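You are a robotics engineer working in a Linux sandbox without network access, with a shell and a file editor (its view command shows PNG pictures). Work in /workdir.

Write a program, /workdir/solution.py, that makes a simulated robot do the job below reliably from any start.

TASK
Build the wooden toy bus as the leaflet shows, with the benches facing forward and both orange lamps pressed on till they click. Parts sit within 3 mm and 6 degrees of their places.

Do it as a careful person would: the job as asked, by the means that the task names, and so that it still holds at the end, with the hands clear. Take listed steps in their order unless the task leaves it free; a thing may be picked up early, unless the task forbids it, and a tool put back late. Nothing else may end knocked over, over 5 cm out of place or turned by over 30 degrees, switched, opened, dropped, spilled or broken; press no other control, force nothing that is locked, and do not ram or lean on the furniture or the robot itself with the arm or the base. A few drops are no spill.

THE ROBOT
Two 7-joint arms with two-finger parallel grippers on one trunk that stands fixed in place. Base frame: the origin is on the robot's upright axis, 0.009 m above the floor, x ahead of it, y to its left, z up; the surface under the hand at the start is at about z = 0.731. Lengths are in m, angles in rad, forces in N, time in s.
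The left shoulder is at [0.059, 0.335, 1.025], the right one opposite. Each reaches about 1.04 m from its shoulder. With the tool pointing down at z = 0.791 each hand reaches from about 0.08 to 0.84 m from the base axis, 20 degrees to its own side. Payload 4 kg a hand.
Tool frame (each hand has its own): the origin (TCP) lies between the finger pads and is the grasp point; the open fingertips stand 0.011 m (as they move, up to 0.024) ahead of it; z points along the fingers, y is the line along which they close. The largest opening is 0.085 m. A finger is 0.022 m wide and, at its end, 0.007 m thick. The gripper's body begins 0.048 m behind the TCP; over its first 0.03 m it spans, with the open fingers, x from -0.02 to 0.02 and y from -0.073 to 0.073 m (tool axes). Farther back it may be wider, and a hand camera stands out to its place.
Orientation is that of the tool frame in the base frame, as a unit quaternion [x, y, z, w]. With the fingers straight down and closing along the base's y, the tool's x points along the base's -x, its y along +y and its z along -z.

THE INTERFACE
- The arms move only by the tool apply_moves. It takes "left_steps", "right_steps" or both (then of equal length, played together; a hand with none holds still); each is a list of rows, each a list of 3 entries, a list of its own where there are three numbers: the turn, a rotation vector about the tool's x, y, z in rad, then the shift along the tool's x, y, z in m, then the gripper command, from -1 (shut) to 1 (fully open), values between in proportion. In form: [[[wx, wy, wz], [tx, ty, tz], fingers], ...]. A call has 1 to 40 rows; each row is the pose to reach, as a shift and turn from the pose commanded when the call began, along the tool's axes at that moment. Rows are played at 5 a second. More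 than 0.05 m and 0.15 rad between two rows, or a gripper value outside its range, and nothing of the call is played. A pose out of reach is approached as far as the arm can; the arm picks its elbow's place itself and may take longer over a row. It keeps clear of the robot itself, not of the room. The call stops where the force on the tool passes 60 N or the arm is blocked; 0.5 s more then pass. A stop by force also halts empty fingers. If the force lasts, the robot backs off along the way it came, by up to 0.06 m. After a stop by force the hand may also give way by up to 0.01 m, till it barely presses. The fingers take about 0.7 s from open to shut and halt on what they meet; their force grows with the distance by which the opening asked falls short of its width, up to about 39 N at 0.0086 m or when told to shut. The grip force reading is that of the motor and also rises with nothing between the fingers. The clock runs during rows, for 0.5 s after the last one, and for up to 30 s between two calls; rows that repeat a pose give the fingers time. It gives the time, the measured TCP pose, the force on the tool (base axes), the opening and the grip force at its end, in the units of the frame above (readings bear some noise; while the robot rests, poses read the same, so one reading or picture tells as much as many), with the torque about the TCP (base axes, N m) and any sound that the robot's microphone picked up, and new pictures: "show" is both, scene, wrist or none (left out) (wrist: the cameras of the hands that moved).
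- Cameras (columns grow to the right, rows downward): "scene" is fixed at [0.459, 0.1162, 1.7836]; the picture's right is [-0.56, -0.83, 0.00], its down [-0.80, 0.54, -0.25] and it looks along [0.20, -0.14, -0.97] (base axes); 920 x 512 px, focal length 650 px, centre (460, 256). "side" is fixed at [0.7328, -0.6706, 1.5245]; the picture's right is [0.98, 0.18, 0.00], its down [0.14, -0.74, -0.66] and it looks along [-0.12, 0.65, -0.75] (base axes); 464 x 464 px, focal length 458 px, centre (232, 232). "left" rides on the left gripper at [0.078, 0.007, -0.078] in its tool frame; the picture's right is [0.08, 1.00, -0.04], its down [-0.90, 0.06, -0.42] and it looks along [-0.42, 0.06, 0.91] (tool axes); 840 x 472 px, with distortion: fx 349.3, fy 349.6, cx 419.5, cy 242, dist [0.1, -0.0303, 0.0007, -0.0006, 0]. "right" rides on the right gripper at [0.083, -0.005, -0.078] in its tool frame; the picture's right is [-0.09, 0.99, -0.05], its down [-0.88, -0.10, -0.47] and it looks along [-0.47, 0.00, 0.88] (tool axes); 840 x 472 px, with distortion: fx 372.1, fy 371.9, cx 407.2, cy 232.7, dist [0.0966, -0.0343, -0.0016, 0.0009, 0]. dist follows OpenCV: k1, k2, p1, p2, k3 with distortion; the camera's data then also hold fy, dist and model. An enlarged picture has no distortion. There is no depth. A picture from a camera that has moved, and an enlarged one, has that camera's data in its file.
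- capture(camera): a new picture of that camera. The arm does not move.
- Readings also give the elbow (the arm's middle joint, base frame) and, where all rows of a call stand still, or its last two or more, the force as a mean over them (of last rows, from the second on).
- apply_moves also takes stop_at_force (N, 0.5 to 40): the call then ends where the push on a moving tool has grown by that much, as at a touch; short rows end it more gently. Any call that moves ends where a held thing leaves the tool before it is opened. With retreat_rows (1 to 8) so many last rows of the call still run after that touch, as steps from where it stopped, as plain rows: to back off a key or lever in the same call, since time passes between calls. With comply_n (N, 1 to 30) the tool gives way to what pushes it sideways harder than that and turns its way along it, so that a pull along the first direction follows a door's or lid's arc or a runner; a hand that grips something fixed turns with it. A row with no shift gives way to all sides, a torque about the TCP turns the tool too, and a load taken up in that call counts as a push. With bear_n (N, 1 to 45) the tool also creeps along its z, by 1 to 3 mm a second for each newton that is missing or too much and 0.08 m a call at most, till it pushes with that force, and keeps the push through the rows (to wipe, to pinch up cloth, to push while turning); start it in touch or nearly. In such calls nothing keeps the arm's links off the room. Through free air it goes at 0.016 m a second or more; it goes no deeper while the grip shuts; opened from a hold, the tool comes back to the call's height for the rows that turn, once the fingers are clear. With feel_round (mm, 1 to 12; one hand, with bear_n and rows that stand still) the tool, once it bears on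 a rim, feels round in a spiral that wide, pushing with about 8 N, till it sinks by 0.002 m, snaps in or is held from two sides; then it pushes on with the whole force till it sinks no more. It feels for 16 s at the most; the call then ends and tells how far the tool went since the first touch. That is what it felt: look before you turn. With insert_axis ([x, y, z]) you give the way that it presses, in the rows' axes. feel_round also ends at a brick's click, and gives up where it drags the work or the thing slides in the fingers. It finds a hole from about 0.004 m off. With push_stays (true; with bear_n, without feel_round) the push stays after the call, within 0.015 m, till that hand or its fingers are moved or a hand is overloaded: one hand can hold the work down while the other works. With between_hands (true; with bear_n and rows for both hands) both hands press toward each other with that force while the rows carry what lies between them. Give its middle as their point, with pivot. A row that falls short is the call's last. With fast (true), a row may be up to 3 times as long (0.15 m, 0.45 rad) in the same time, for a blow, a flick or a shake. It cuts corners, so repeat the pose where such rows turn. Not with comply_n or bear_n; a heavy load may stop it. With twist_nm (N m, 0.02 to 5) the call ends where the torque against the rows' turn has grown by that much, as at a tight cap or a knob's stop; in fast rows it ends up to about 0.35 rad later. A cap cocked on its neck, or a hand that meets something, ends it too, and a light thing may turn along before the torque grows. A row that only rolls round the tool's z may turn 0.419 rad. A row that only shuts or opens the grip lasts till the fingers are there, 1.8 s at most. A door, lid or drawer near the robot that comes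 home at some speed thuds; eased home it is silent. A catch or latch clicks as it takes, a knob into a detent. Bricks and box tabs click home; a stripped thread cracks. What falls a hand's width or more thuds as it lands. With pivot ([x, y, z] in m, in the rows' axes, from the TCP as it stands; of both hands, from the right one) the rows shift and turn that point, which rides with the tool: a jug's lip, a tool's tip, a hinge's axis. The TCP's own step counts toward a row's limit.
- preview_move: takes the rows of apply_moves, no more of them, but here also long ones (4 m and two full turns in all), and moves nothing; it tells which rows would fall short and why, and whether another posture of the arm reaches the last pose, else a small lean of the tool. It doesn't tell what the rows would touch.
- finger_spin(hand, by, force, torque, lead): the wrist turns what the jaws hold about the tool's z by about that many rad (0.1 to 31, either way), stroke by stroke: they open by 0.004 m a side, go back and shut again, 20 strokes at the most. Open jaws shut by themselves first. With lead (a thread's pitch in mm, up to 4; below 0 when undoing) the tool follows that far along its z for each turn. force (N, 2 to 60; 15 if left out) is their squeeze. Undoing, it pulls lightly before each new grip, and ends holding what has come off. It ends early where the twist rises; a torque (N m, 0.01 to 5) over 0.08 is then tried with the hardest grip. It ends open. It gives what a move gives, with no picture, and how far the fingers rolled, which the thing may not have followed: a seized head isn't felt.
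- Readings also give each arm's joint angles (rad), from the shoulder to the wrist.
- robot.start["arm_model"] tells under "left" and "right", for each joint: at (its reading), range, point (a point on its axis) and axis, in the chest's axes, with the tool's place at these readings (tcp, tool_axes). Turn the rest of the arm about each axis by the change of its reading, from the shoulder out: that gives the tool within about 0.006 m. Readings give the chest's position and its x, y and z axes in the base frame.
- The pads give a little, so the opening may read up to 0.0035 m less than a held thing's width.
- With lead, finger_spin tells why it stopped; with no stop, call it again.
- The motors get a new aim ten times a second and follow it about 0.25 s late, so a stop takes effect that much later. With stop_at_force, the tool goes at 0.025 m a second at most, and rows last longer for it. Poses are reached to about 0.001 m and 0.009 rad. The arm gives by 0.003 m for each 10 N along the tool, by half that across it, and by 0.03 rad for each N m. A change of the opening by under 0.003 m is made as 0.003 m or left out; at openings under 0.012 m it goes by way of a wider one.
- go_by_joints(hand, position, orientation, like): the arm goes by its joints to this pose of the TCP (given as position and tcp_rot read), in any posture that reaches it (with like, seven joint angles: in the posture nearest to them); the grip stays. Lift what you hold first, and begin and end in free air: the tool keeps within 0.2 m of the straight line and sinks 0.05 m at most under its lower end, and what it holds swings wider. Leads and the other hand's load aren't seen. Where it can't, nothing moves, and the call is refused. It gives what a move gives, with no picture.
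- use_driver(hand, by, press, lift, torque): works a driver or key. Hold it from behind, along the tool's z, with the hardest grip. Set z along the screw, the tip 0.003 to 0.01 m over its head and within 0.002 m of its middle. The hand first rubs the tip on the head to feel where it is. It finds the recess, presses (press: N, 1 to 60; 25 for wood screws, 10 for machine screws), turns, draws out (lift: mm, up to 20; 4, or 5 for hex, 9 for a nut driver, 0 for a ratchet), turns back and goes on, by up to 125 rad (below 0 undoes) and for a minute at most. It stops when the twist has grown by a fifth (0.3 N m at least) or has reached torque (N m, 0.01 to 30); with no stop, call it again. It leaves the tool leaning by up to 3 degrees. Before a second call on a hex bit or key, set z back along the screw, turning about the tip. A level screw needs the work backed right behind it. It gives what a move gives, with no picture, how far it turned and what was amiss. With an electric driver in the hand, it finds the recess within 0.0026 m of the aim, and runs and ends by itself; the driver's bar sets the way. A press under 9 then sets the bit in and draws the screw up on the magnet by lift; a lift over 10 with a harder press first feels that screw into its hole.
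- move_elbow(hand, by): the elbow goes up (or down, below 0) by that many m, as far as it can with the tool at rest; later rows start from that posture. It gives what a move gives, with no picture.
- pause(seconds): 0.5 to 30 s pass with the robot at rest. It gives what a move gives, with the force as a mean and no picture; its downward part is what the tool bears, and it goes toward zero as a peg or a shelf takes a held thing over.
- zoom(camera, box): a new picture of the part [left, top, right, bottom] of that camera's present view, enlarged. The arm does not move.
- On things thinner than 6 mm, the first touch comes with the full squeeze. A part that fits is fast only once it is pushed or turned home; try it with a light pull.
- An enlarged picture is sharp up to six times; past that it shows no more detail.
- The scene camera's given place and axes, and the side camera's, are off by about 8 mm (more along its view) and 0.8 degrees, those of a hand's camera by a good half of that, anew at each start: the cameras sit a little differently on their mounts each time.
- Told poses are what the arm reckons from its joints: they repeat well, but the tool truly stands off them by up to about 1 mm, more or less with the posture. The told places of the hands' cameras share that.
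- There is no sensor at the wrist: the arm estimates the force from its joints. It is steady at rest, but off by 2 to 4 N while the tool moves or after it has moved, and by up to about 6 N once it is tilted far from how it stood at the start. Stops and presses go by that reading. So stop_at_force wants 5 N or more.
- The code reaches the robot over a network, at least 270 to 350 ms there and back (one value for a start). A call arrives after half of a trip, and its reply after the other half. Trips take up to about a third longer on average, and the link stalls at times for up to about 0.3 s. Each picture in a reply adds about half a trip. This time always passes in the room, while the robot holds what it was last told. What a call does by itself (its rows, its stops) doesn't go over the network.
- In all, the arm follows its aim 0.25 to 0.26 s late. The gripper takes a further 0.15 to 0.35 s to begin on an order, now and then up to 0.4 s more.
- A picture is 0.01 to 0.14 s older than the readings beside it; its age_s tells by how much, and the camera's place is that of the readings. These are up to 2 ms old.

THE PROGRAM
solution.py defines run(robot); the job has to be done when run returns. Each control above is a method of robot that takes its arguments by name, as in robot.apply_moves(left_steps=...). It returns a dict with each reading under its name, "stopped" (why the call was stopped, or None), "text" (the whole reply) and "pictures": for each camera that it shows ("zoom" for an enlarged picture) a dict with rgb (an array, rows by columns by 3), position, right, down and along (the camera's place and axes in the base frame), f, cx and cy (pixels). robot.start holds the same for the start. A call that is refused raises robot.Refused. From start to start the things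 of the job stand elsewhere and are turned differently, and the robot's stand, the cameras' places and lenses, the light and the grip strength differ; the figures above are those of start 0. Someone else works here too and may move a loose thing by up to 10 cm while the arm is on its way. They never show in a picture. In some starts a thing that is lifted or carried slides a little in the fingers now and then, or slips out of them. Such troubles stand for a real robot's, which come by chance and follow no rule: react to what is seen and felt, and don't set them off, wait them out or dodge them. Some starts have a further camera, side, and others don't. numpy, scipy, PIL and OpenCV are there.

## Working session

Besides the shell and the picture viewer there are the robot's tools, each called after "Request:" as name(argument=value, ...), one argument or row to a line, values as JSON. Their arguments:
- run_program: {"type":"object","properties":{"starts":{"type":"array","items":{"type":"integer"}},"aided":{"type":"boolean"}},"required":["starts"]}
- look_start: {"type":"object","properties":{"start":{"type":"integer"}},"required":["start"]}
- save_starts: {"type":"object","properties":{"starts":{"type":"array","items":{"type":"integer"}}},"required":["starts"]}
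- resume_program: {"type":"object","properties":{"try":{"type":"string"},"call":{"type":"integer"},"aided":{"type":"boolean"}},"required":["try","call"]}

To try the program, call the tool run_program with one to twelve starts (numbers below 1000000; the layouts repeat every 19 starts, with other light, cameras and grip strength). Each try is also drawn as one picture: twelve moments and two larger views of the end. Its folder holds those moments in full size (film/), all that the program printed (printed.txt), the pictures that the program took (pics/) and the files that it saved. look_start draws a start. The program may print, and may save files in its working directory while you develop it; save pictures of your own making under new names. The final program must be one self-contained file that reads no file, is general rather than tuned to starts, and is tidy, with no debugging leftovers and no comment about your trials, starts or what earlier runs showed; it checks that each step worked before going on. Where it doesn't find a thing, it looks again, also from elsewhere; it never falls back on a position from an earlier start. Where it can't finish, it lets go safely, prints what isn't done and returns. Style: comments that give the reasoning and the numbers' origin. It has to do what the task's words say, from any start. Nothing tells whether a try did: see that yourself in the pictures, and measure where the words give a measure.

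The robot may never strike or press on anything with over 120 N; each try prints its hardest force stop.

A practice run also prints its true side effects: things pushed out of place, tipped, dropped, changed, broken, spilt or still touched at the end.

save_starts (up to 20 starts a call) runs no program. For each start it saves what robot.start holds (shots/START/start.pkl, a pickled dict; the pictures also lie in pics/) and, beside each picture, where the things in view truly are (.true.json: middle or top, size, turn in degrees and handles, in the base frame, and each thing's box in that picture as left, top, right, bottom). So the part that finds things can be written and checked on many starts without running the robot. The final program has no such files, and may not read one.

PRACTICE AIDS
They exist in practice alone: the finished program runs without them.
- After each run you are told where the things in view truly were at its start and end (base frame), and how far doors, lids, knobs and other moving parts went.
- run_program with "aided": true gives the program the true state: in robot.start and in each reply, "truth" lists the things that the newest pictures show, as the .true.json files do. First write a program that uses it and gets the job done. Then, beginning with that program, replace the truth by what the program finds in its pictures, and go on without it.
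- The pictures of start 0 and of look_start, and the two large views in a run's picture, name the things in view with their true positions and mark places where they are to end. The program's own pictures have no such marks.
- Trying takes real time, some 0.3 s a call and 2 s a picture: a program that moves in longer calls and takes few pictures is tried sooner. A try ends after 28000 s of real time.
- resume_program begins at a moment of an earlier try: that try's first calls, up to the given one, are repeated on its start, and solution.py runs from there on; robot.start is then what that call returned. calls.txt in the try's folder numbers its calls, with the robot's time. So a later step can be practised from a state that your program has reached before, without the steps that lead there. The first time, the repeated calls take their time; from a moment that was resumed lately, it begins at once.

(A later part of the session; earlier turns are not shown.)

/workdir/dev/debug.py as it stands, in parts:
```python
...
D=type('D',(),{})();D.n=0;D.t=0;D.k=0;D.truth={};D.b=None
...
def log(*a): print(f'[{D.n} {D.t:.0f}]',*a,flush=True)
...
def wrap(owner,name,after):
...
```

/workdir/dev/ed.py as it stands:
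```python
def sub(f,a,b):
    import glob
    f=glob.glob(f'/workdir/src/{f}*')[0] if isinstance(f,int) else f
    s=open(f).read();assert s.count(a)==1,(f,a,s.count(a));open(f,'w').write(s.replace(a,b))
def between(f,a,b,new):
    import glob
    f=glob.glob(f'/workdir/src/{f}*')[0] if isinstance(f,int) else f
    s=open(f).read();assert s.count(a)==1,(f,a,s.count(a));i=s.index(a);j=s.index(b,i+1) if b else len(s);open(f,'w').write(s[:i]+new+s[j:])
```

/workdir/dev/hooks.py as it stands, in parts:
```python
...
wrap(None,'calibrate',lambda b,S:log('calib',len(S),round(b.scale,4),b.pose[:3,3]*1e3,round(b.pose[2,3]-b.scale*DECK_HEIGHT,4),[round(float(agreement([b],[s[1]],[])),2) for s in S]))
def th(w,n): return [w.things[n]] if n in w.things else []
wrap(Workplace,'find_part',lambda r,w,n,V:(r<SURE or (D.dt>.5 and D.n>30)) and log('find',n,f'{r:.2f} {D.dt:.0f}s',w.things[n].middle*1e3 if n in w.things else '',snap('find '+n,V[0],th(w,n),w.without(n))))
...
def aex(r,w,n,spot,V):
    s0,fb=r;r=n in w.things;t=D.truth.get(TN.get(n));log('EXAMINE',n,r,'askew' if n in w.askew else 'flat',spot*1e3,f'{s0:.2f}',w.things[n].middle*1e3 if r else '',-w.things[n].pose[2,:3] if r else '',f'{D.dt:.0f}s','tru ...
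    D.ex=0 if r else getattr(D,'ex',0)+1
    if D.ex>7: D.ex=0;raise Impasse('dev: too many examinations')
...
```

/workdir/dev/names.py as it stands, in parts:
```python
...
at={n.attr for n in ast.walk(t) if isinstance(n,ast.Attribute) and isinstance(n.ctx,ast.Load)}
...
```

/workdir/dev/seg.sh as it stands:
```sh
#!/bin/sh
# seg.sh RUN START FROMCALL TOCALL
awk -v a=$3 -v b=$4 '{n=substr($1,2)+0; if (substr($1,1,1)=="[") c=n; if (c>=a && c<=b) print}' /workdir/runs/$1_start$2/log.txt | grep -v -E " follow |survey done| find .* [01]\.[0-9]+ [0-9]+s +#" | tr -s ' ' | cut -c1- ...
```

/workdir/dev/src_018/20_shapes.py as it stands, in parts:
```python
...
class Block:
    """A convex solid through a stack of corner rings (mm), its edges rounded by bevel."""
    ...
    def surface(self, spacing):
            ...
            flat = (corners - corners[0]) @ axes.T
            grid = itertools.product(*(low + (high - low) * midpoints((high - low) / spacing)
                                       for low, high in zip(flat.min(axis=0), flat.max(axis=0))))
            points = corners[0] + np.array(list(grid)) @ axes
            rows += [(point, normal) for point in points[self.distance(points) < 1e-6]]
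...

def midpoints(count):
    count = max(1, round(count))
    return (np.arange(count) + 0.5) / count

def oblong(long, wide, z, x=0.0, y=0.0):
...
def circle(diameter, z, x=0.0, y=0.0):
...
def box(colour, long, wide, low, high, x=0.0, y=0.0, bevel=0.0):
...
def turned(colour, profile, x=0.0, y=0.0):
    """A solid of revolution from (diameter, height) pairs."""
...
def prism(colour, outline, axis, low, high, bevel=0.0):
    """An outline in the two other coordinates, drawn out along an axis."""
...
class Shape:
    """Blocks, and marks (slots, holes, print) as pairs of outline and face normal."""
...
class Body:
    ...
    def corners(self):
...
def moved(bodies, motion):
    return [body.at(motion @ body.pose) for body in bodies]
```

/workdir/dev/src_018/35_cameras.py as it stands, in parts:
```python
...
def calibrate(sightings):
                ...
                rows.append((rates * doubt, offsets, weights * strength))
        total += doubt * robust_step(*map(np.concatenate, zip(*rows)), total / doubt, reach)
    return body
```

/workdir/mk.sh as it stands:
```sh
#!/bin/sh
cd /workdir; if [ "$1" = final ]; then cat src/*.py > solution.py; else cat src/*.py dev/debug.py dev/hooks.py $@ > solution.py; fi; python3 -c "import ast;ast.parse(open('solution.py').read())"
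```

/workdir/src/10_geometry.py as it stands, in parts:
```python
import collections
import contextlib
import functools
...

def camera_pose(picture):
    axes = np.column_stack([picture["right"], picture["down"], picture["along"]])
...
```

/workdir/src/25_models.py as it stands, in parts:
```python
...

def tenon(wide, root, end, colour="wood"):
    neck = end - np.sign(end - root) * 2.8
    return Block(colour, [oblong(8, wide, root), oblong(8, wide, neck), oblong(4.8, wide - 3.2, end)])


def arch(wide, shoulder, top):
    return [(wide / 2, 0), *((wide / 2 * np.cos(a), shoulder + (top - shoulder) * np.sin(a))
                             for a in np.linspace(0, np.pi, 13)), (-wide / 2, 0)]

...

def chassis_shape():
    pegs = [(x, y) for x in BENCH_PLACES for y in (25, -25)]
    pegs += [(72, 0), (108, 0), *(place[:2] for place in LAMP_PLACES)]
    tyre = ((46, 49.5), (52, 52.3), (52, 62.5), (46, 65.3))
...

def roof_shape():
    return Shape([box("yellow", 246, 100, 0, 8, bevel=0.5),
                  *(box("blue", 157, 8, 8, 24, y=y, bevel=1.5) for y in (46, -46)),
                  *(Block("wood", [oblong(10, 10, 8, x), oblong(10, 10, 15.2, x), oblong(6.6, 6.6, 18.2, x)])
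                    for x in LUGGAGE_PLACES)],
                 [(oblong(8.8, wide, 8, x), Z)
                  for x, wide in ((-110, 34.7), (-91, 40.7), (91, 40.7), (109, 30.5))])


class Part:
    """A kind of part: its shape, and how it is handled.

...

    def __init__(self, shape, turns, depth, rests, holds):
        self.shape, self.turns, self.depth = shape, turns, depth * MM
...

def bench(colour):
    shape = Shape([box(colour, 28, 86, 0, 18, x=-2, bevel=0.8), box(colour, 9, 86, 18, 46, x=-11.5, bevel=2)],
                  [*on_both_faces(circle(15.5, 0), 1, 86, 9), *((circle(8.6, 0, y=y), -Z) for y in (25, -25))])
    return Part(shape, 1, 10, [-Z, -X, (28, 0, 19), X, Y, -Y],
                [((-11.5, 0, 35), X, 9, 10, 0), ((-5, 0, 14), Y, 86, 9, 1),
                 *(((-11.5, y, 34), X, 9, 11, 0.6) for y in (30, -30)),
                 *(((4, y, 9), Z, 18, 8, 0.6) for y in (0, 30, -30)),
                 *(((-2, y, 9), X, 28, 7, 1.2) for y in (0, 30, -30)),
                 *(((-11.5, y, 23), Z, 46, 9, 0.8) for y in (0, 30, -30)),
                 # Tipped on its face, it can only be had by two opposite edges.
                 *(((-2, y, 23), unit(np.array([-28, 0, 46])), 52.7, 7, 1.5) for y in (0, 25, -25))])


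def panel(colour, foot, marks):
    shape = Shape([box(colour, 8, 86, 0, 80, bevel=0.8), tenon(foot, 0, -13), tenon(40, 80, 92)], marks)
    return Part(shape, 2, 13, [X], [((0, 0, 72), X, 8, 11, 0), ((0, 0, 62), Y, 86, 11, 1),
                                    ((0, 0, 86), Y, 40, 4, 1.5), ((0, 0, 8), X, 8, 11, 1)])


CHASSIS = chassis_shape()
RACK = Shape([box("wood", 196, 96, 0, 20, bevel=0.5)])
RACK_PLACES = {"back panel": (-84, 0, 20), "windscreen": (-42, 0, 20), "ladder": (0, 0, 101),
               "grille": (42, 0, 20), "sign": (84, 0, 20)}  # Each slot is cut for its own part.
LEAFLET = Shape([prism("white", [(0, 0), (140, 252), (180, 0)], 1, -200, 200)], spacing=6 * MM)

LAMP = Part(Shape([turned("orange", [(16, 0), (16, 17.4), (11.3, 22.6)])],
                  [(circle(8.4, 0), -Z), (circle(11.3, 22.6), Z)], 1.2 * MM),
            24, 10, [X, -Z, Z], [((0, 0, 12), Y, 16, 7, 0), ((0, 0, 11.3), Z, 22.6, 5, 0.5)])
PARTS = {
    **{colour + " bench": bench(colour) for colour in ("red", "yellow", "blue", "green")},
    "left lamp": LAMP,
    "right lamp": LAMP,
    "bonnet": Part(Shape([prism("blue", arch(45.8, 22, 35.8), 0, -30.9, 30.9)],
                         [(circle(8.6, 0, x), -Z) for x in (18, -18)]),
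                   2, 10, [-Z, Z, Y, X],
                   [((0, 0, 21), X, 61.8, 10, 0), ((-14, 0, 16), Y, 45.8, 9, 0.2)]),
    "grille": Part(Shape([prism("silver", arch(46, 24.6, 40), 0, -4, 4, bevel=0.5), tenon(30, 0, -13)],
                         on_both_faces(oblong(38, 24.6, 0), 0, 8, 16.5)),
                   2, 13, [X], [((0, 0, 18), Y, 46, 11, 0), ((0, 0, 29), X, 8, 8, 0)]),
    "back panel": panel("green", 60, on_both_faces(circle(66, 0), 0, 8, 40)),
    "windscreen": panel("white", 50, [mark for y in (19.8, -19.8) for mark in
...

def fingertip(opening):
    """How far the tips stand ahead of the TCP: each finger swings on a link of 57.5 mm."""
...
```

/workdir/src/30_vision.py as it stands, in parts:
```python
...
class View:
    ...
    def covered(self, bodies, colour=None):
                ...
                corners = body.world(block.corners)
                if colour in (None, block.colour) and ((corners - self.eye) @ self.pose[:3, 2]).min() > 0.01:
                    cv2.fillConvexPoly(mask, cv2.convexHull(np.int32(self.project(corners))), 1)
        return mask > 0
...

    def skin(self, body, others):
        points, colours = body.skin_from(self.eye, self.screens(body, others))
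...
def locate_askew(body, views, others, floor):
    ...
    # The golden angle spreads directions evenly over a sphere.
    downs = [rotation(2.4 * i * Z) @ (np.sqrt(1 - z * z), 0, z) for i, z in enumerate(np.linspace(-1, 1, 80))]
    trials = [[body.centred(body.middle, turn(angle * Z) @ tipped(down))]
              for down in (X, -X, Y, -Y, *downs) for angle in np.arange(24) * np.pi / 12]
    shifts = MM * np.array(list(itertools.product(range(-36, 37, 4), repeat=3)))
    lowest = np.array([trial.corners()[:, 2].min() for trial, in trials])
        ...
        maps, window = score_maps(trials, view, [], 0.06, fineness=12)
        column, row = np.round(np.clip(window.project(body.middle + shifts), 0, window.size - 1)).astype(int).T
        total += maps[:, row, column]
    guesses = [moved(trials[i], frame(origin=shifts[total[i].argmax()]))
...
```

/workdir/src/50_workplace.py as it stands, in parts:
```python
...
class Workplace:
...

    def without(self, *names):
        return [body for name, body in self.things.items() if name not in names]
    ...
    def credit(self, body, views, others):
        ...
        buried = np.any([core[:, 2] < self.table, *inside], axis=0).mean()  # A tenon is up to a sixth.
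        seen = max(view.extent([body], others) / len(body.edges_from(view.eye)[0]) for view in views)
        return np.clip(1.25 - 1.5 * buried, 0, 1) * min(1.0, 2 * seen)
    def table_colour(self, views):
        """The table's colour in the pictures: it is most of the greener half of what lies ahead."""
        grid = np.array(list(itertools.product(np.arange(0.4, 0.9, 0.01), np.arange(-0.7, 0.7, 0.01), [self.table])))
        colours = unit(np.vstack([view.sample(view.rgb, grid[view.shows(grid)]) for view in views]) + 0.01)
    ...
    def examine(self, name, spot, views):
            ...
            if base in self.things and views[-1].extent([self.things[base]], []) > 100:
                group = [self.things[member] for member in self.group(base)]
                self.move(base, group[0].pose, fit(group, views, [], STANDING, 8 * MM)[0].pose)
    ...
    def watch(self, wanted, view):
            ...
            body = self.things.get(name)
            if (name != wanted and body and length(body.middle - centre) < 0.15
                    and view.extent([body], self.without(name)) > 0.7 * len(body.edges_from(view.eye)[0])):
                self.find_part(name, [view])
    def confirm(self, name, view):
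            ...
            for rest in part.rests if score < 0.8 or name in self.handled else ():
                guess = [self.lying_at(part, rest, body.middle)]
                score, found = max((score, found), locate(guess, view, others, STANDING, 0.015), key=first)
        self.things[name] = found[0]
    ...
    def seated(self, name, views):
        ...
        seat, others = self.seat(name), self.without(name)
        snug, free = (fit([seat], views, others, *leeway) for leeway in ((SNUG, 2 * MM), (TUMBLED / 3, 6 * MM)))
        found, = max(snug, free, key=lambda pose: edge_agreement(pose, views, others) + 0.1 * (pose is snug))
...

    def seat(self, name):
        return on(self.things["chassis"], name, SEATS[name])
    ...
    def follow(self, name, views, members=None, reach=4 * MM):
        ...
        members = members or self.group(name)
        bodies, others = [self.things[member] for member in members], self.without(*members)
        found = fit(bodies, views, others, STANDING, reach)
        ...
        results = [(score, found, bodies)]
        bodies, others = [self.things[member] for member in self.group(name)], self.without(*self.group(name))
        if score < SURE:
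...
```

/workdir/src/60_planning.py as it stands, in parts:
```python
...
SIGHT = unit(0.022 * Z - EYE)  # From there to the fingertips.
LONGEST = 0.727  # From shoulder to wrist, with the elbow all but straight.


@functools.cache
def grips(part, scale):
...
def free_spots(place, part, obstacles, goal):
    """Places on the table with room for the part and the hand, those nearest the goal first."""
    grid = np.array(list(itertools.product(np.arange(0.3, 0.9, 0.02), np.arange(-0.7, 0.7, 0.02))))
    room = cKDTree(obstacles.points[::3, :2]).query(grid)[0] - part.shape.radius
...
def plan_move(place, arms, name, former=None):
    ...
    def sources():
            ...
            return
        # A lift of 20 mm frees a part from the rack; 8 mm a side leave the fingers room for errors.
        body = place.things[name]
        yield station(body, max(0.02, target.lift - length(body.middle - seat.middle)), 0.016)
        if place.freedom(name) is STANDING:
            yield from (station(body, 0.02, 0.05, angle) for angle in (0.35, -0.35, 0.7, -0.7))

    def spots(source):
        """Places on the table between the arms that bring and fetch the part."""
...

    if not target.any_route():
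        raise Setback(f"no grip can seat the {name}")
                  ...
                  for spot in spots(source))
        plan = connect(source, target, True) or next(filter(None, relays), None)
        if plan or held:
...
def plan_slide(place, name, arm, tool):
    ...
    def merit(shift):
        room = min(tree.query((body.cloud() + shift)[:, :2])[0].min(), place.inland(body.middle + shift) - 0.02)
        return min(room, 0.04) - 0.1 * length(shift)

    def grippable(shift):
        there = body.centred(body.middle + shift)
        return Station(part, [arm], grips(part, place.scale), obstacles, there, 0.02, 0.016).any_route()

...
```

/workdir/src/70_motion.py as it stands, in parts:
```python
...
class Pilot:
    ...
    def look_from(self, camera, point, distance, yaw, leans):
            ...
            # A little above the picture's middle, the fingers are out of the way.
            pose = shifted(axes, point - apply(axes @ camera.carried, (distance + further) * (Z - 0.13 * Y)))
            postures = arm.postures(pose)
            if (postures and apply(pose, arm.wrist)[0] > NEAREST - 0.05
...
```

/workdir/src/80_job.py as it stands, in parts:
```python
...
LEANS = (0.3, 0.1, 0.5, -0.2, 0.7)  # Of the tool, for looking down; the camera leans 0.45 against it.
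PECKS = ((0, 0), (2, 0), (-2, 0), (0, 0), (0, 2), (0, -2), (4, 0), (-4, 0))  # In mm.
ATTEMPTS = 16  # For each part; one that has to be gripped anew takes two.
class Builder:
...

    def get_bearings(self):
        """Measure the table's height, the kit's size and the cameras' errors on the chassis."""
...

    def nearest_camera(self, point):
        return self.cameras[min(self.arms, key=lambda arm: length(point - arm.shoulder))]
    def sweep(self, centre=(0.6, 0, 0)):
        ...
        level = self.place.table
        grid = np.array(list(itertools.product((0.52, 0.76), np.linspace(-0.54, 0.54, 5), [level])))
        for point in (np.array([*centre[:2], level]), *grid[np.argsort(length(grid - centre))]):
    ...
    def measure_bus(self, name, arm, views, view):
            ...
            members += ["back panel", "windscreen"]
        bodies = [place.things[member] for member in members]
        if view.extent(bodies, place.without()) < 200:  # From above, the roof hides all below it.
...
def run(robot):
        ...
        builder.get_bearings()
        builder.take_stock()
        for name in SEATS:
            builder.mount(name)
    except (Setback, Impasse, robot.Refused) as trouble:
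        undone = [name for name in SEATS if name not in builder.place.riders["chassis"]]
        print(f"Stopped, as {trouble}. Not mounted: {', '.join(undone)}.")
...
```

```bash
cd /workdir && python3 - <<'E'
exec(open('dev/ed.py').read())
sub(10,"import collections\n",'''"""Build the wooden toy bus in the order of its leaflet.

Each part is known by a model of a few blocks. The cameras find a part by its colours, and
fix its pose by laying the model's edges on those in the picture. The chassis serves as the
target on which the cameras, the table's height and the kit's size are measured first.

For each part, a grip is chosen that leaves the fingers room both where the part lies and in
its seat; where there is none, the part is set down on the way and gripped anew. Over the bus,
one picture shows the part in the fingers together with its seat, so that the errors of arm
and camera cancel. The part is then lowered by feel, and checked by sight or by its click.
Whatever goes amiss raises a Setback, upon which the robot looks again and plans anew.

Lengths are in m and angles in rad, except that the models are written in mm.
"""

import collections
''')
sub(10,'''def camera_pose(picture):''','''def lattice(*steps):
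    """All points that have one of the given values in each coordinate."""
    return np.array(list(itertools.product(*steps)))


def camera_pose(picture):''')
sub(20,'''            grid = itertools.product(*(low + (high - low) * midpoints((high - low) / spacing)
                                       for low, high in zip(flat.min(axis=0), flat.max(axis=0))))
            points = corners[0] + np.array(list(grid)) @ axes''','''            grid = lattice(*(low + (high - low) * midpoints((high - low) / spacing)
                             for low, high in zip(flat.min(axis=0), flat.max(axis=0))))
            points = corners[0] + grid @ axes''')
sub(20,'''def midpoints(count):
''','''def midpoints(count):
    """The middles of about so many equal pieces of the range from 0 to 1."""
''')
sub(20,'''    return [body.at(motion @ body.pose) for body in bodies]
''','''    return [body.at(motion @ body.pose) for body in bodies]


''')
# models
sub(25,'''def tenon(wide, root, end, colour="wood"):
''','''def tenon(wide, root, end, colour="wood"):
    """A tongue 8 mm thick, chamfered by 1.6 mm over its last 2.8 mm."""
''')
sub(25,'''def arch(wide, shoulder, top):
''','''def arch(wide, shoulder, top):
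    """An outline with straight sides up to the shoulder, and half an ellipse above."""
''')
sub(25,'''def chassis_shape():
''','''def chassis_shape():
    """The deck with its wheels and pegs, and the slots for back panel, windscreen and grille."""
''')
between(25,"def roof_shape():","class Part:",'''def roof_shape():
    """The board with its rails and luggage pegs, and the slots for ladder, panels and sign."""
    rails = [box("blue", 157, 8, 8, 24, y=y, bevel=1.5) for y in (46, -46)]
    pegs = [Block("wood", [oblong(side, side, z, x) for side, z in ((10, 8), (10, 15.2), (6.6, 18.2))])
            for x in LUGGAGE_PLACES]
    slots = ((-110, 34.7), (-91, 40.7), (91, 40.7), (109, 30.5))
    return Shape([box("yellow", 246, 100, 0, 8, bevel=0.5), *rails, *pegs],
                 [(oblong(8.8, wide, 8, x), Z) for x, wide in slots])


''')
between(25,"def bench(colour):","def fingertip(",'''def bench(colour):
    seat = box(colour, 28, 86, 0, 18, x=-2, bevel=0.8)
    back = box(colour, 9, 86, 18, 46, x=-11.5, bevel=2)
    badges = on_both_faces(circle(15.5, 0), 1, 86, 9)
    holes = [(circle(8.6, 0, y=y), -Z) for y in (25, -25)]
    holds = [Hold((-11.5, 0, 35), X, 9, 10), Hold((-5, 0, 14), Y, 86, 9, 1),
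             *(Hold((-11.5, y, 34), X, 9, 11, 0.6) for y in (30, -30))]
    for y in (0, 30, -30):
        holds += [Hold((4, y, 9), Z, 18, 8, 0.6), Hold((-11.5, y, 23), Z, 46, 9, 0.8),
                  Hold((-2, y, 9), X, 28, 7, 1.2)]
    # Tipped on its face, it can only be had by two opposite edges.
    holds += [Hold((-2, y, 23), unit(46 * Z - 28 * X), 52.7, 7, 1.5) for y in (0, 25, -25)]
    return Part(Shape([seat, back], badges + holes), turns=1, depth=10,
                rests=[-Z, -X, 28 * X + 19 * Z, X, Y, -Y], holds=holds)


def lamp():
    shape = Shape([turned("orange", [(16, 0), (16, 17.4), (11.3, 22.6)])],
                  [(circle(8.4, 0), -Z), (circle(11.3, 22.6), Z)], spacing=1.2 * MM)
    return Part(shape, turns=ROUND, depth=10, rests=[X, -Z, Z],
                holds=[Hold((0, 0, 12), Y, 16, 7), Hold((0, 0, 11.3), Z, 22.6, 5, 0.5)])


def bonnet():
    shape = Shape([prism("blue", arch(45.8, 22, 35.8), 0, -30.9, 30.9)],
                  [(circle(8.6, 0, x), -Z) for x in (18, -18)])
    # Beside the lamps there is no room for a finger, so the sides are held behind them.
    return Part(shape, turns=2, depth=10, rests=[-Z, Z, Y, X],
                holds=[Hold((0, 0, 21), X, 61.8, 10), Hold((-14, 0, 16), Y, 45.8, 9, 0.2)])


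def grille():
    shape = Shape([prism("silver", arch(46, 24.6, 40), 0, -4, 4, bevel=0.5), tenon(30, 0, -13)],
                  on_both_faces(oblong(38, 24.6, 0), 0, 8, 16.5))
    return Part(shape, turns=2, depth=13, rests=[X],
                holds=[Hold((0, 0, 18), Y, 46, 11), Hold((0, 0, 29), X, 8, 8)])


def panel(colour, foot, marks):
    board = box(colour, 8, 86, 0, 80, bevel=0.8)
    return Part(Shape([board, tenon(foot, 0, -13), tenon(40, 80, 92)], marks),
                turns=2, depth=13, rests=[X],
                holds=[Hold((0, 0, 72), X, 8, 11), Hold((0, 0, 62), Y, 86, 11, 1),
                       Hold((0, 0, 86), Y, 40, 4, 1.5), Hold((0, 0, 8), X, 8, 11, 1)])


def roof():
    # It is wider than the fingers open, so it is held across its two middle pegs or by a rail.
    return Part(roof_shape(), turns=1, depth=12, rests=[-Z],
                holds=[Hold((-3, 0, 13), X, 50, 3.5),
                       *(Hold((0, y, 17), Y, 8, 7, 0.3) for y in (46, -46))])


def drum():
    shape = Shape([turned("red", [(32, 0), (32, 31)]), turned("white", [(33.2, 31), (33.2, 34.3)])],
                  [(circle(14.6, 0), -Z)])
    return Part(shape, turns=ROUND, depth=10, rests=[-Z, X, Z], holds=[Hold((0, 0, 22), Y, 33, 10)])


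def trunk():
    straps = [(oblong(22, 3.6, 34, y=y), Z) for y in (14, -14)]
    shape = Shape([box("brown", 22, 47.7, 0, 33.7, bevel=1.8)], [(oblong(11.6, 11.6, 0), -Z), *straps])
    return Part(shape, turns=2, depth=10, rests=[-Z, X, Y, Z],
                holds=[Hold((0, 0, 23), X, 22, 10), Hold((0, 0, 23), Y, 48, 10, 0.1),
                       Hold((0, 0, 17), Z, 34, 9, 0.3)])


def bale():
    rings = [oblong(*size) for size in
             ((27, 40, 0), (28, 41.6, 7.5), (28, 41.6, 23), (22, 41.6, 32), (4, 44, 39))]
    shape = Shape([Block("straw", rings[:4]), Block("straw", rings[3:])], [(oblong(10.6, 10.6, 0), -Z)])
    return Part(shape, turns=2, depth=10, rests=[-Z, X, Y],
                holds=[Hold((0, 0, 18), X, 28, 9, 0.1), Hold((0, 0, 23), Y, 43, 10)])


def churn():
    profiles = [(30, 0), (30, 28), (18, 36)], [(18, 36), (18, 41)], [(22, 41), (22, 45)]
    shape = Shape([turned("silver", profile) for profile in profiles], [(circle(14.6, 0), -Z)])
    return Part(shape, turns=ROUND, depth=10, rests=[-Z, X, Z], holds=[Hold((0, 0, 20), Y, 30, 9)])


def ladder():
    gaps = [mark for i in range(5) for mark in on_both_faces(oblong(22, 11, 0), 0, 8, -11.5 - 16 * i)]
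    shape = Shape([box("orange", 8, 50, 0, 18, bevel=1), tenon(34, 0, -95, "orange")], gaps)
    return Part(shape, turns=2, depth=95, rests=[X],
                holds=[Hold((0, 0, 10), X, 8, 7.5), Hold((0, 0, 10), Y, 50, 7.5),
                       Hold((0, 0, -35), Y, 34, 7, 1)])


def sign():
    shape = Shape([box("red", 8, 80, 0, 26, bevel=1), tenon(30, 0, -8)])
    return Part(shape, turns=2, depth=8, rests=[X],
                holds=[Hold((0, 0, 16), X, 8, 10), Hold((0, 0, 14), Y, 80, 10, 0.6)])


CHASSIS = chassis_shape()
RACK = Shape([box("wood", 196, 96, 0, 20, bevel=0.5)])
RACK_PLACES = {"back panel": (-84, 0, 20), "windscreen": (-42, 0, 20), "ladder": (0, 0, 101),
               "grille": (42, 0, 20), "sign": (84, 0, 20)}  # Each slot is cut for its own part.
LEAFLET = Shape([prism("white", [(0, 0), (140, 252), (180, 0)], 1, -200, 200)], spacing=6 * MM)

LAMP = lamp()
WINDOWS = [mark for y in (19.8, -19.8) for mark in on_both_faces(oblong(32, 30, 0, y), 0, 8, 56.5)]
PARTS = {
    **{colour + " bench": bench(colour) for colour in ("red", "yellow", "blue", "green")},
    "left lamp": LAMP, "right lamp": LAMP, "bonnet": bonnet(), "grille": grille(),
    "back panel": panel("green", 60, on_both_faces(circle(66, 0), 0, 8, 40)),
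    "windscreen": panel("white", 50, WINDOWS),
    "roof": roof(), "drum": drum(), "trunk": trunk(), "bale": bale(), "churn": churn(),
    "ladder": ladder(), "sign": sign(),
}

# The steps 2 to 8 as the kit's leaflet prints them, each part with its seat on the chassis.
BENCHES = ("green bench", "red bench", "blue bench", "yellow bench")
LUGGAGE = ("drum", "trunk", "bale", "churn")
ROOF_X, ROOF_TOP = -41, 88
SEATS = {
    **{name: (x, 0, 0) for name, x in zip(BENCHES, BENCH_PLACES)},
    "left lamp": LAMP_PLACES[0], "right lamp": LAMP_PLACES[1],
    "grille": (130, 0, 0), "bonnet": (90, 0, 0),
    "back panel": (-132, 0, 0), "windscreen": (50, 0, 0),
    "roof": (ROOF_X, 0, 80),
    **{name: (ROOF_X + x, 0, ROOF_TOP) for name, x in zip(LUGGAGE, LUGGAGE_PLACES)},
    "ladder": (ROOF_X - 110, 0, ROOF_TOP), "sign": (ROOF_X + 109, 0, ROOF_TOP),
}


''')
between(25,"class Part:","    def __init__(self, shape, turns",'''# Where to pinch a part: the point, the closing axis, the width there, how far the fingertips
# pass the point, and a cost that ranks the holds.
Hold = collections.namedtuple("Hold", "point axis width bite cost", defaults=[0])
ROUND = 24  # A round part is tried in steps of 15 degrees.


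class Part:
    """A kind of part: its shape, and how it is handled.

    turns: in how many ways, turned about z, it fits its seat and looks the same.
    depth: how far it slides onto its pegs or into its slot.
    rests: the directions in it that can point down where it lies loose, the usual one first.
    """

''')
# vision
sub(30,'''                if colour in (None, block.colour) and ((corners - self.eye) @ self.pose[:3, 2]).min() > 0.01:
''','''                in_front = ((corners - self.eye) @ self.pose[:3, 2]).min() > 0.01
                if in_front and colour in (None, block.colour):
''')
sub(30,'''(np.sqrt(1 - z * z), 0, z) for i, z''','''(np.sqrt(1 - z * z), 0, z)
             for i, z''')
sub(30,'''MM * np.array(list(itertools.product(range(-36, 37, 4), repeat=3)))''','''MM * lattice(*[range(-36, 37, 4)] * 3)''')
sub(30,'''        column, row = np.round(np.clip(window.project(body.middle + shifts), 0, window.size - 1)).astype(int).T
''','''        pixels = np.clip(window.project(body.middle + shifts), 0, window.size - 1)
        column, row = np.round(pixels).astype(int).T
''')
sub(50,"np.array(list(itertools.product(np.arange(0.4, 0.9, 0.01), np.arange(-0.7, 0.7, 0.01), [self.table])))","lattice(np.arange(0.4, 0.9, 0.01), np.arange(-0.7, 0.7, 0.01), [self.table])")
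between(50,"        snug, free = (fit([seat]","    def seat(self",'''        snug = fit([seat], views, others, SNUG, 2 * MM)
        free = fit([seat], views, others, TUMBLED / 3, 6 * MM)
        # The free fit also follows the picture's errors, so it has to be clearly the better.
        gain = edge_agreement(free, views, others) - edge_agreement(snug, views, others)
        found, = free if gain > 0.1 else snug
        angle = length(twist_between(PARTS[name].nearest_alike(seat.pose, found.pose), found.pose)[3:])
        right = length(found.middle - seat.middle) < 2.3 * MM and angle < 0.08
        self.things[name] = seat if right else found
        self.askew.add(name)
        # Shade and glare dull the colours, so only their plain absence counts.
        if (edge_agreement([found], views, others) < LIKELY
                or colour_agreement([found], views, others) < 0.08):
            self.lose(name)
            return False
        return right

''')
sub(50,'''    def without(self, *names):''','''    def bodies(self, names):
        return [self.things[name] for name in names]

    def without(self, *names):''')
sub(50,"bodies, others = [self.things[member] for member in members], self.without(*members)","bodies, others = self.bodies(members), self.without(*members)")
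sub(50,"bodies, others = [self.things[member] for member in self.group(name)], self","bodies, others = self.bodies(self.group(name)), self")
sub(50,"group = [self.things[member] for member in self.group(base)]","group = self.bodies(self.group(base))")
sub(80,"bodies = [place.things[member] for member in members]","bodies = place.bodies(members)")
sub(80,"np.array(list(itertools.product((0.52, 0.76), np.linspace(-0.54, 0.54, 5), [level])))","lattice((0.52, 0.76), np.linspace(-0.54, 0.54, 5), [level])")
sub(60,"np.array(list(itertools.product(np.arange(0.3, 0.9, 0.02), np.arange(-0.7, 0.7, 0.02))))","lattice(np.arange(0.3, 0.9, 0.02), np.arange(-0.7, 0.7, 0.02))")
between(60,"    if not target.any_route():","        plan = connect(source, target, True)",'''    def stopovers(spot):
        """The part at that spot, on each of its sides and in eight headings."""
        lying = [part.lying(rest, place.table, place.scale) for rest in part.rests]
        return [station(body.at(turn(angle * Z, (*spot, 0)) @ body.pose), LIFT, SPARE)
                for body in lying for angle in np.arange(8) * np.pi / 4]

    if not target.any_route():
        raise Setback(f"no grip can seat the {name}")
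    resort = None
    for source in filter(Station.any_route, sources()):
        relays = (first_move([source, *stopovers(spot), target]) for spot in spots(source))
''')
between(60,"        # A lift of 20 mm frees","    def spots(source):",'''        body = place.things[name]
        yield station(body, max(LIFT, target.lift - length(body.middle - seat.middle)), SPARE)
        if place.freedom(name) is STANDING:
            yield from (station(body, LIFT, 0.05, angle) for angle in (0.35, -0.35, 0.7, -0.7))

''')
sub(60,"LONGEST = 0.727  # From shoulder to wrist, with the elbow all but straight.\n","""LONGEST = 0.727  # From shoulder to wrist, with the elbow all but straight.
LIFT = 0.02  # Frees a part from the rack.
SPARE = 0.016  # So much wider than a part the fingers open, which leaves room for errors.
""")
sub(60,"obstacles, there, 0.02, 0.016)","obstacles, there, LIFT, SPARE)")
sub(60,'''        room = min(tree.query((body.cloud() + shift)[:, :2])[0].min(), place.inland(body.middle + shift) - 0.02)
        return min(room, 0.04) - 0.1 * length(shift)''','''        room = tree.query((body.cloud() + shift)[:, :2])[0].min()
        return min(room, place.inland(body.middle + shift) - 0.02, 0.04) - 0.1 * length(shift)''')
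sub(70,'''            pose = shifted(axes, point - apply(axes @ camera.carried, (distance + further) * (Z - 0.13 * Y)))
''','''            aim = (distance + further) * (Z - 0.13 * Y)
            pose = shifted(axes, point - apply(axes @ camera.carried, aim))
''')
# calibration: check and retry
sub(35,'''total / doubt, reach)
    return body''','''total / doubt, reach)
    if np.abs(total / doubt)[first_slack:].max() > 6:  # No error of the arm is that large.
        raise Setback("the chassis has moved between the pictures")
    return body''')
between(80,"    def get_bearings(self):","    def nearest_camera",'''    def first_look(self):
        """Find table, chassis and leaflet roughly, so that the hands can move about."""
        place = self.place
        for camera in (self.scene, *self.cameras.values()):
            camera.mount = np.eye(4)
            camera.balance(place.table_colour([camera.view_of(camera.first)]), TABLE_GREEN)
        self.pilot.park()
        view = self.scene.shoot()
        place.find_table(view)
        views = itertools.chain([view], self.sweep())
        chassis = next(filter(None, map(place.find_chassis, views)), None)
        if chassis is None:
            raise Setback("the chassis is not to be seen")
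        place.things["chassis"] = chassis
        place.find_leaflet(view)
        paper = view.sample(view.rgb, view.skin(place.things["leaflet"], [])[0])
        if len(paper):
            self.scene.balance(np.percentile(paper, 70, axis=0), np.ones(3))

    def measure_chassis(self):
        """Measure the table's height, the kit's size and the cameras' errors on the chassis."""
        place, chassis = self.place, self.place.things["chassis"]
        scene = self.scene.shoot()
        shots = [(self.scene, scene)]
        for arm in self.arms[::-1]:
            camera = self.cameras[arm]
            views = [camera.shoot() for stand in STANDS
                     if self.pilot.look_from(camera, chassis.middle, *stand)]
            if views:
                camera.balance(place.table_colour(views), place.table_colour([scene]))
            shots += [(camera, view) for view in views]
        self.pilot.park()
        shots.insert(0, (self.scene, self.scene.shoot()))  # Tells whether the chassis stood still.
        sightings = []
        for camera, view in shots:
            score, (found,) = locate([chassis], view, [], FLOATING, 0.05)
            if score > FAINT:
                sightings.append((camera, view, found))
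        # A view that takes the rear for the front is outvoted.
        forward = sum(found.pose[:3, 0] for _, _, found in sightings)
        sightings = [sighting for sighting in sightings if sighting[2].pose[:3, 0] @ forward > 0]
        if len({camera for camera, _, _ in sightings}) < 3:
            raise Setback("not all cameras find the chassis")
        chassis = place.things["chassis"] = calibrate(sightings)
        place.scale, place.table = chassis.scale, chassis.pose[2, 3] - chassis.scale * DECK_HEIGHT
        place.find_table(scene)
        place.find_leaflet(scene)

    def get_bearings(self):
        for _ in range(3):
            try:
                self.first_look()
                self.measure_chassis()
                self.take_stock()
                return
            except Setback as setback:
                print(f"Looking again: {setback}.")
        raise Impasse("the workplace could not be made out")

''')
sub(80,"PECKS = (","""# Distance, yaw and leans for calibrating: only views that differ in all three tell the errors apart.
STANDS = ((0.38, 1.5, (0.3, 0.1, 0.5)), (0.27, 3.1, (0.1, 0.3)), (0.34, 4.6, (0.65, 0.45, 0.2)))
PECKS = (""")
sub(80,"        builder.take_stock()\n","")
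sub(80,"    except (Setback, Impasse, robot.Refused) as trouble:\n","    except Exception as trouble:  # Whatever ends the work, the hands still have to let go safely.\n")
sub('dev/hooks.py',"def th(w,n)","""_rs=robust_step
def robust_step(r,o,w,state,reach):
    if len(state)>20: D.state=state
    return _rs(r,o,w,state,reach)
wrap(Builder,'measure_chassis',lambda r,b:log('sigmas',np.abs(D.state[7:]).reshape(-1,6).max(1)))
def th(w,n)""")
E
./mk.sh; python3 dev/names.py; awk 'length>106 {print FILENAME":"FNR": "$0}' src/*.py | sed 's/^src\///' | cut -c1-150; grep -n -w -E "sign|roof|lamp|ladder|bale|drum|trunk|churn|grille|bonnet" src/[3-8]*.py | grep -v -E '"""|#|"roof"' | cut -c1-140; timeout 300 python3 dev/pl.py 12 15
```

```text
unused ['_', '__getattr__', 'fb', 'os', 'pl']
30_vision.py:213:     return edge_agreement(bodies, views, others) * min(1.0, 0.25 + colour_agreement(bodies, views, others))
40_arm.py:105:             if self.slack(joints) < 0.06 or np.abs(joints - before).max() > 0.6 or self.crowded(points[3]):
50_workplace.py:77:         colours = unit(np.vstack([view.sample(view.rgb, grid[view.shows(grid)]) for view in views]) + 0.01)
50_workplace.py:185:         for pixel in peaks(cv2.GaussianBlur(strange, (0, 0), 0.3 * shape.radius / grain) * nearness, 0.02):
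50_workplace.py:253:                     and view.extent([body], self.without(name)) > 0.7 * len(body.edges_from(view.eye)[0])):
50_workplace.py:265:                 score, found = max((score, found), locate(guess, view, others, STANDING, 0.015), key=first)
60_planning.py:173:                 cost += sum(max(0, obstacles.hidden(body, path[-1 - stage]) - 0.6) for stage in (FAR, NEAR))
80_job.py:147:         """Draw a part into the open under the shut fingertips, whose rubber holds better than the table."""
80_job.py:186:             if view is close and length(change[:3]) < 0.03 and length(change[3:]) < 0.3 and plan.arm is arm:
80_job.py:369:                 poses = (downward(yaw, (*spot, obstacles.top + 0.15)) for spot in spots for yaw in range(6))
src/30_vision.py:290:    Benches, lamps, roof and chassis look nearly the same from both ends, so the best
src/40_arm.py:60:        return max(elbow[0], elbow[1] * np.sign(self.shoulder[1])) < 0.15
12 28 red bench: l4.6 w27 60/60 RELAY 5s | left lamp: r1.1 w22 15/0 RELAY 2s | right lamp: r5.5 w15 30/60 1s | bonnet: l1.6 w44 15/15 1s | windscreen: l1.7 w8 8/8 2s | ladder: l1.0 w8 8/8 1s
15 26 left lamp: r3.0 w16 30/60 1s | right lamp: r0.7 w16 0/0 RELAY 1s | grille: l3.3 w8 60/60 2s | windscreen: l1.2 w8 0/0 1s | bale: r1.0 w42 15/15 1s | ladder: l0.9 w8 8/8 1s | sign: l1.2 w8 15/15 1s
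```

```bash
cd /workdir && python3 - <<'E'
exec(open('dev/ed.py').read())
sub(30,"    return edge_agreement(bodies, views, others) * min(1.0, 0.25 + colour_agreement(bodies, views, others))","    colour = colour_agreement(bodies, views, others)\n    return edge_agreement(bodies, views, others) * min(1.0, 0.25 + colour)")
sub(40,"            if self.slack(joints) < 0.06 or np.abs(joints - before).max() > 0.6 or self.crowded(points[3]):","            jerk = np.abs(joints - before).max()\n            if self.slack(joints) < 0.06 or jerk > 0.6 or self.crowded(points[3]):")
sub(50,"        colours = unit(np.vstack([view.sample(view.rgb, grid[view.shows(grid)]) for view in views]) + 0.01)","        samples = [view.sample(view.rgb, grid[view.shows(grid)]) for view in views]\n        colours = unit(np.vstack(samples) + 0.01)")
sub(50,"        for pixel in peaks(cv2.GaussianBlur(strange, (0, 0), 0.3 * shape.radius / grain) * nearness, 0.02):","        heap = cv2.GaussianBlur(strange, (0, 0), 0.3 * shape.radius / grain)\n        for pixel in peaks(heap * nearness, 0.02):")
sub(50,'''            if (name != wanted and body and length(body.middle - centre) < 0.15
                    and view.extent([body], self.without(name)) > 0.7 * len(body.edges_from(view.eye)[0])):''','''            if (name != wanted and body and length(body.middle - centre) < 0.15
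                    and view.share(body, self.without(name)) > 0.7):''')
sub(50,"max(view.extent([body], others) / len(body.edges_from(view.eye)[0]) for view in views)","max(view.share(body, others) for view in views)")
sub(30,'''    def skin(self, body, others):''','''    def share(self, body, others):
        """How much of the body the picture shows, from 0 to 1."""
        return self.extent([body], others) / max(1, len(body.edges_from(self.eye)[0]))

    def skin(self, body, others):''')
sub(50,'''                guess = [self.lying_at(part, rest, body.middle)]
                score, found = max((score, found), locate(guess, view, others, STANDING, 0.015), key=first)''','''                rival = locate([self.lying_at(part, rest, body.middle)], view, others, STANDING, 0.015)
                score, found = max((score, found), rival, key=first)''')
sub(60,'''                cost += sum(max(0, obstacles.hidden(body, path[-1 - stage]) - 0.6) for stage in (FAR, NEAR))
                return Route(cost, arm, body, path[::-1], passed[-1], opening)''','''                path.reverse()
                cost += sum(max(0, obstacles.hidden(body, path[stage]) - 0.6) for stage in (FAR, NEAR))
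                return Route(cost, arm, body, path, passed[-1], opening)''')
sub(80,'"""Draw a part into the open under the shut fingertips, whose rubber holds better than the table."""','"""Draw a part into the open under the shut fingertips, which hold better than the table."""')
sub(80,'''            if view is close and length(change[:3]) < 0.03 and length(change[3:]) < 0.3 and plan.arm is arm:''','''            unchanged = plan.arm is arm and length(change[:3]) < 0.03 and length(change[3:]) < 0.3
            if view is close and unchanged:''')
sub(80,'''                poses = (downward(yaw, (*spot, obstacles.top + 0.15)) for spot in spots for yaw in range(6))''','''                poses = (downward(yaw, (*spot, obstacles.top + 0.15))
                         for spot in spots for yaw in range(6))''')
sub('dev/hooks.py',"    D.ex=0 if r","    if t and t['centre'][2]<.7: raise Impasse('dev: on the floor')\n    D.ex=0 if r")
E
./mk.sh dev/drop.py && rm -rf dev/src_019 && cp -r src dev/src_019
```

```text
(no output)
```

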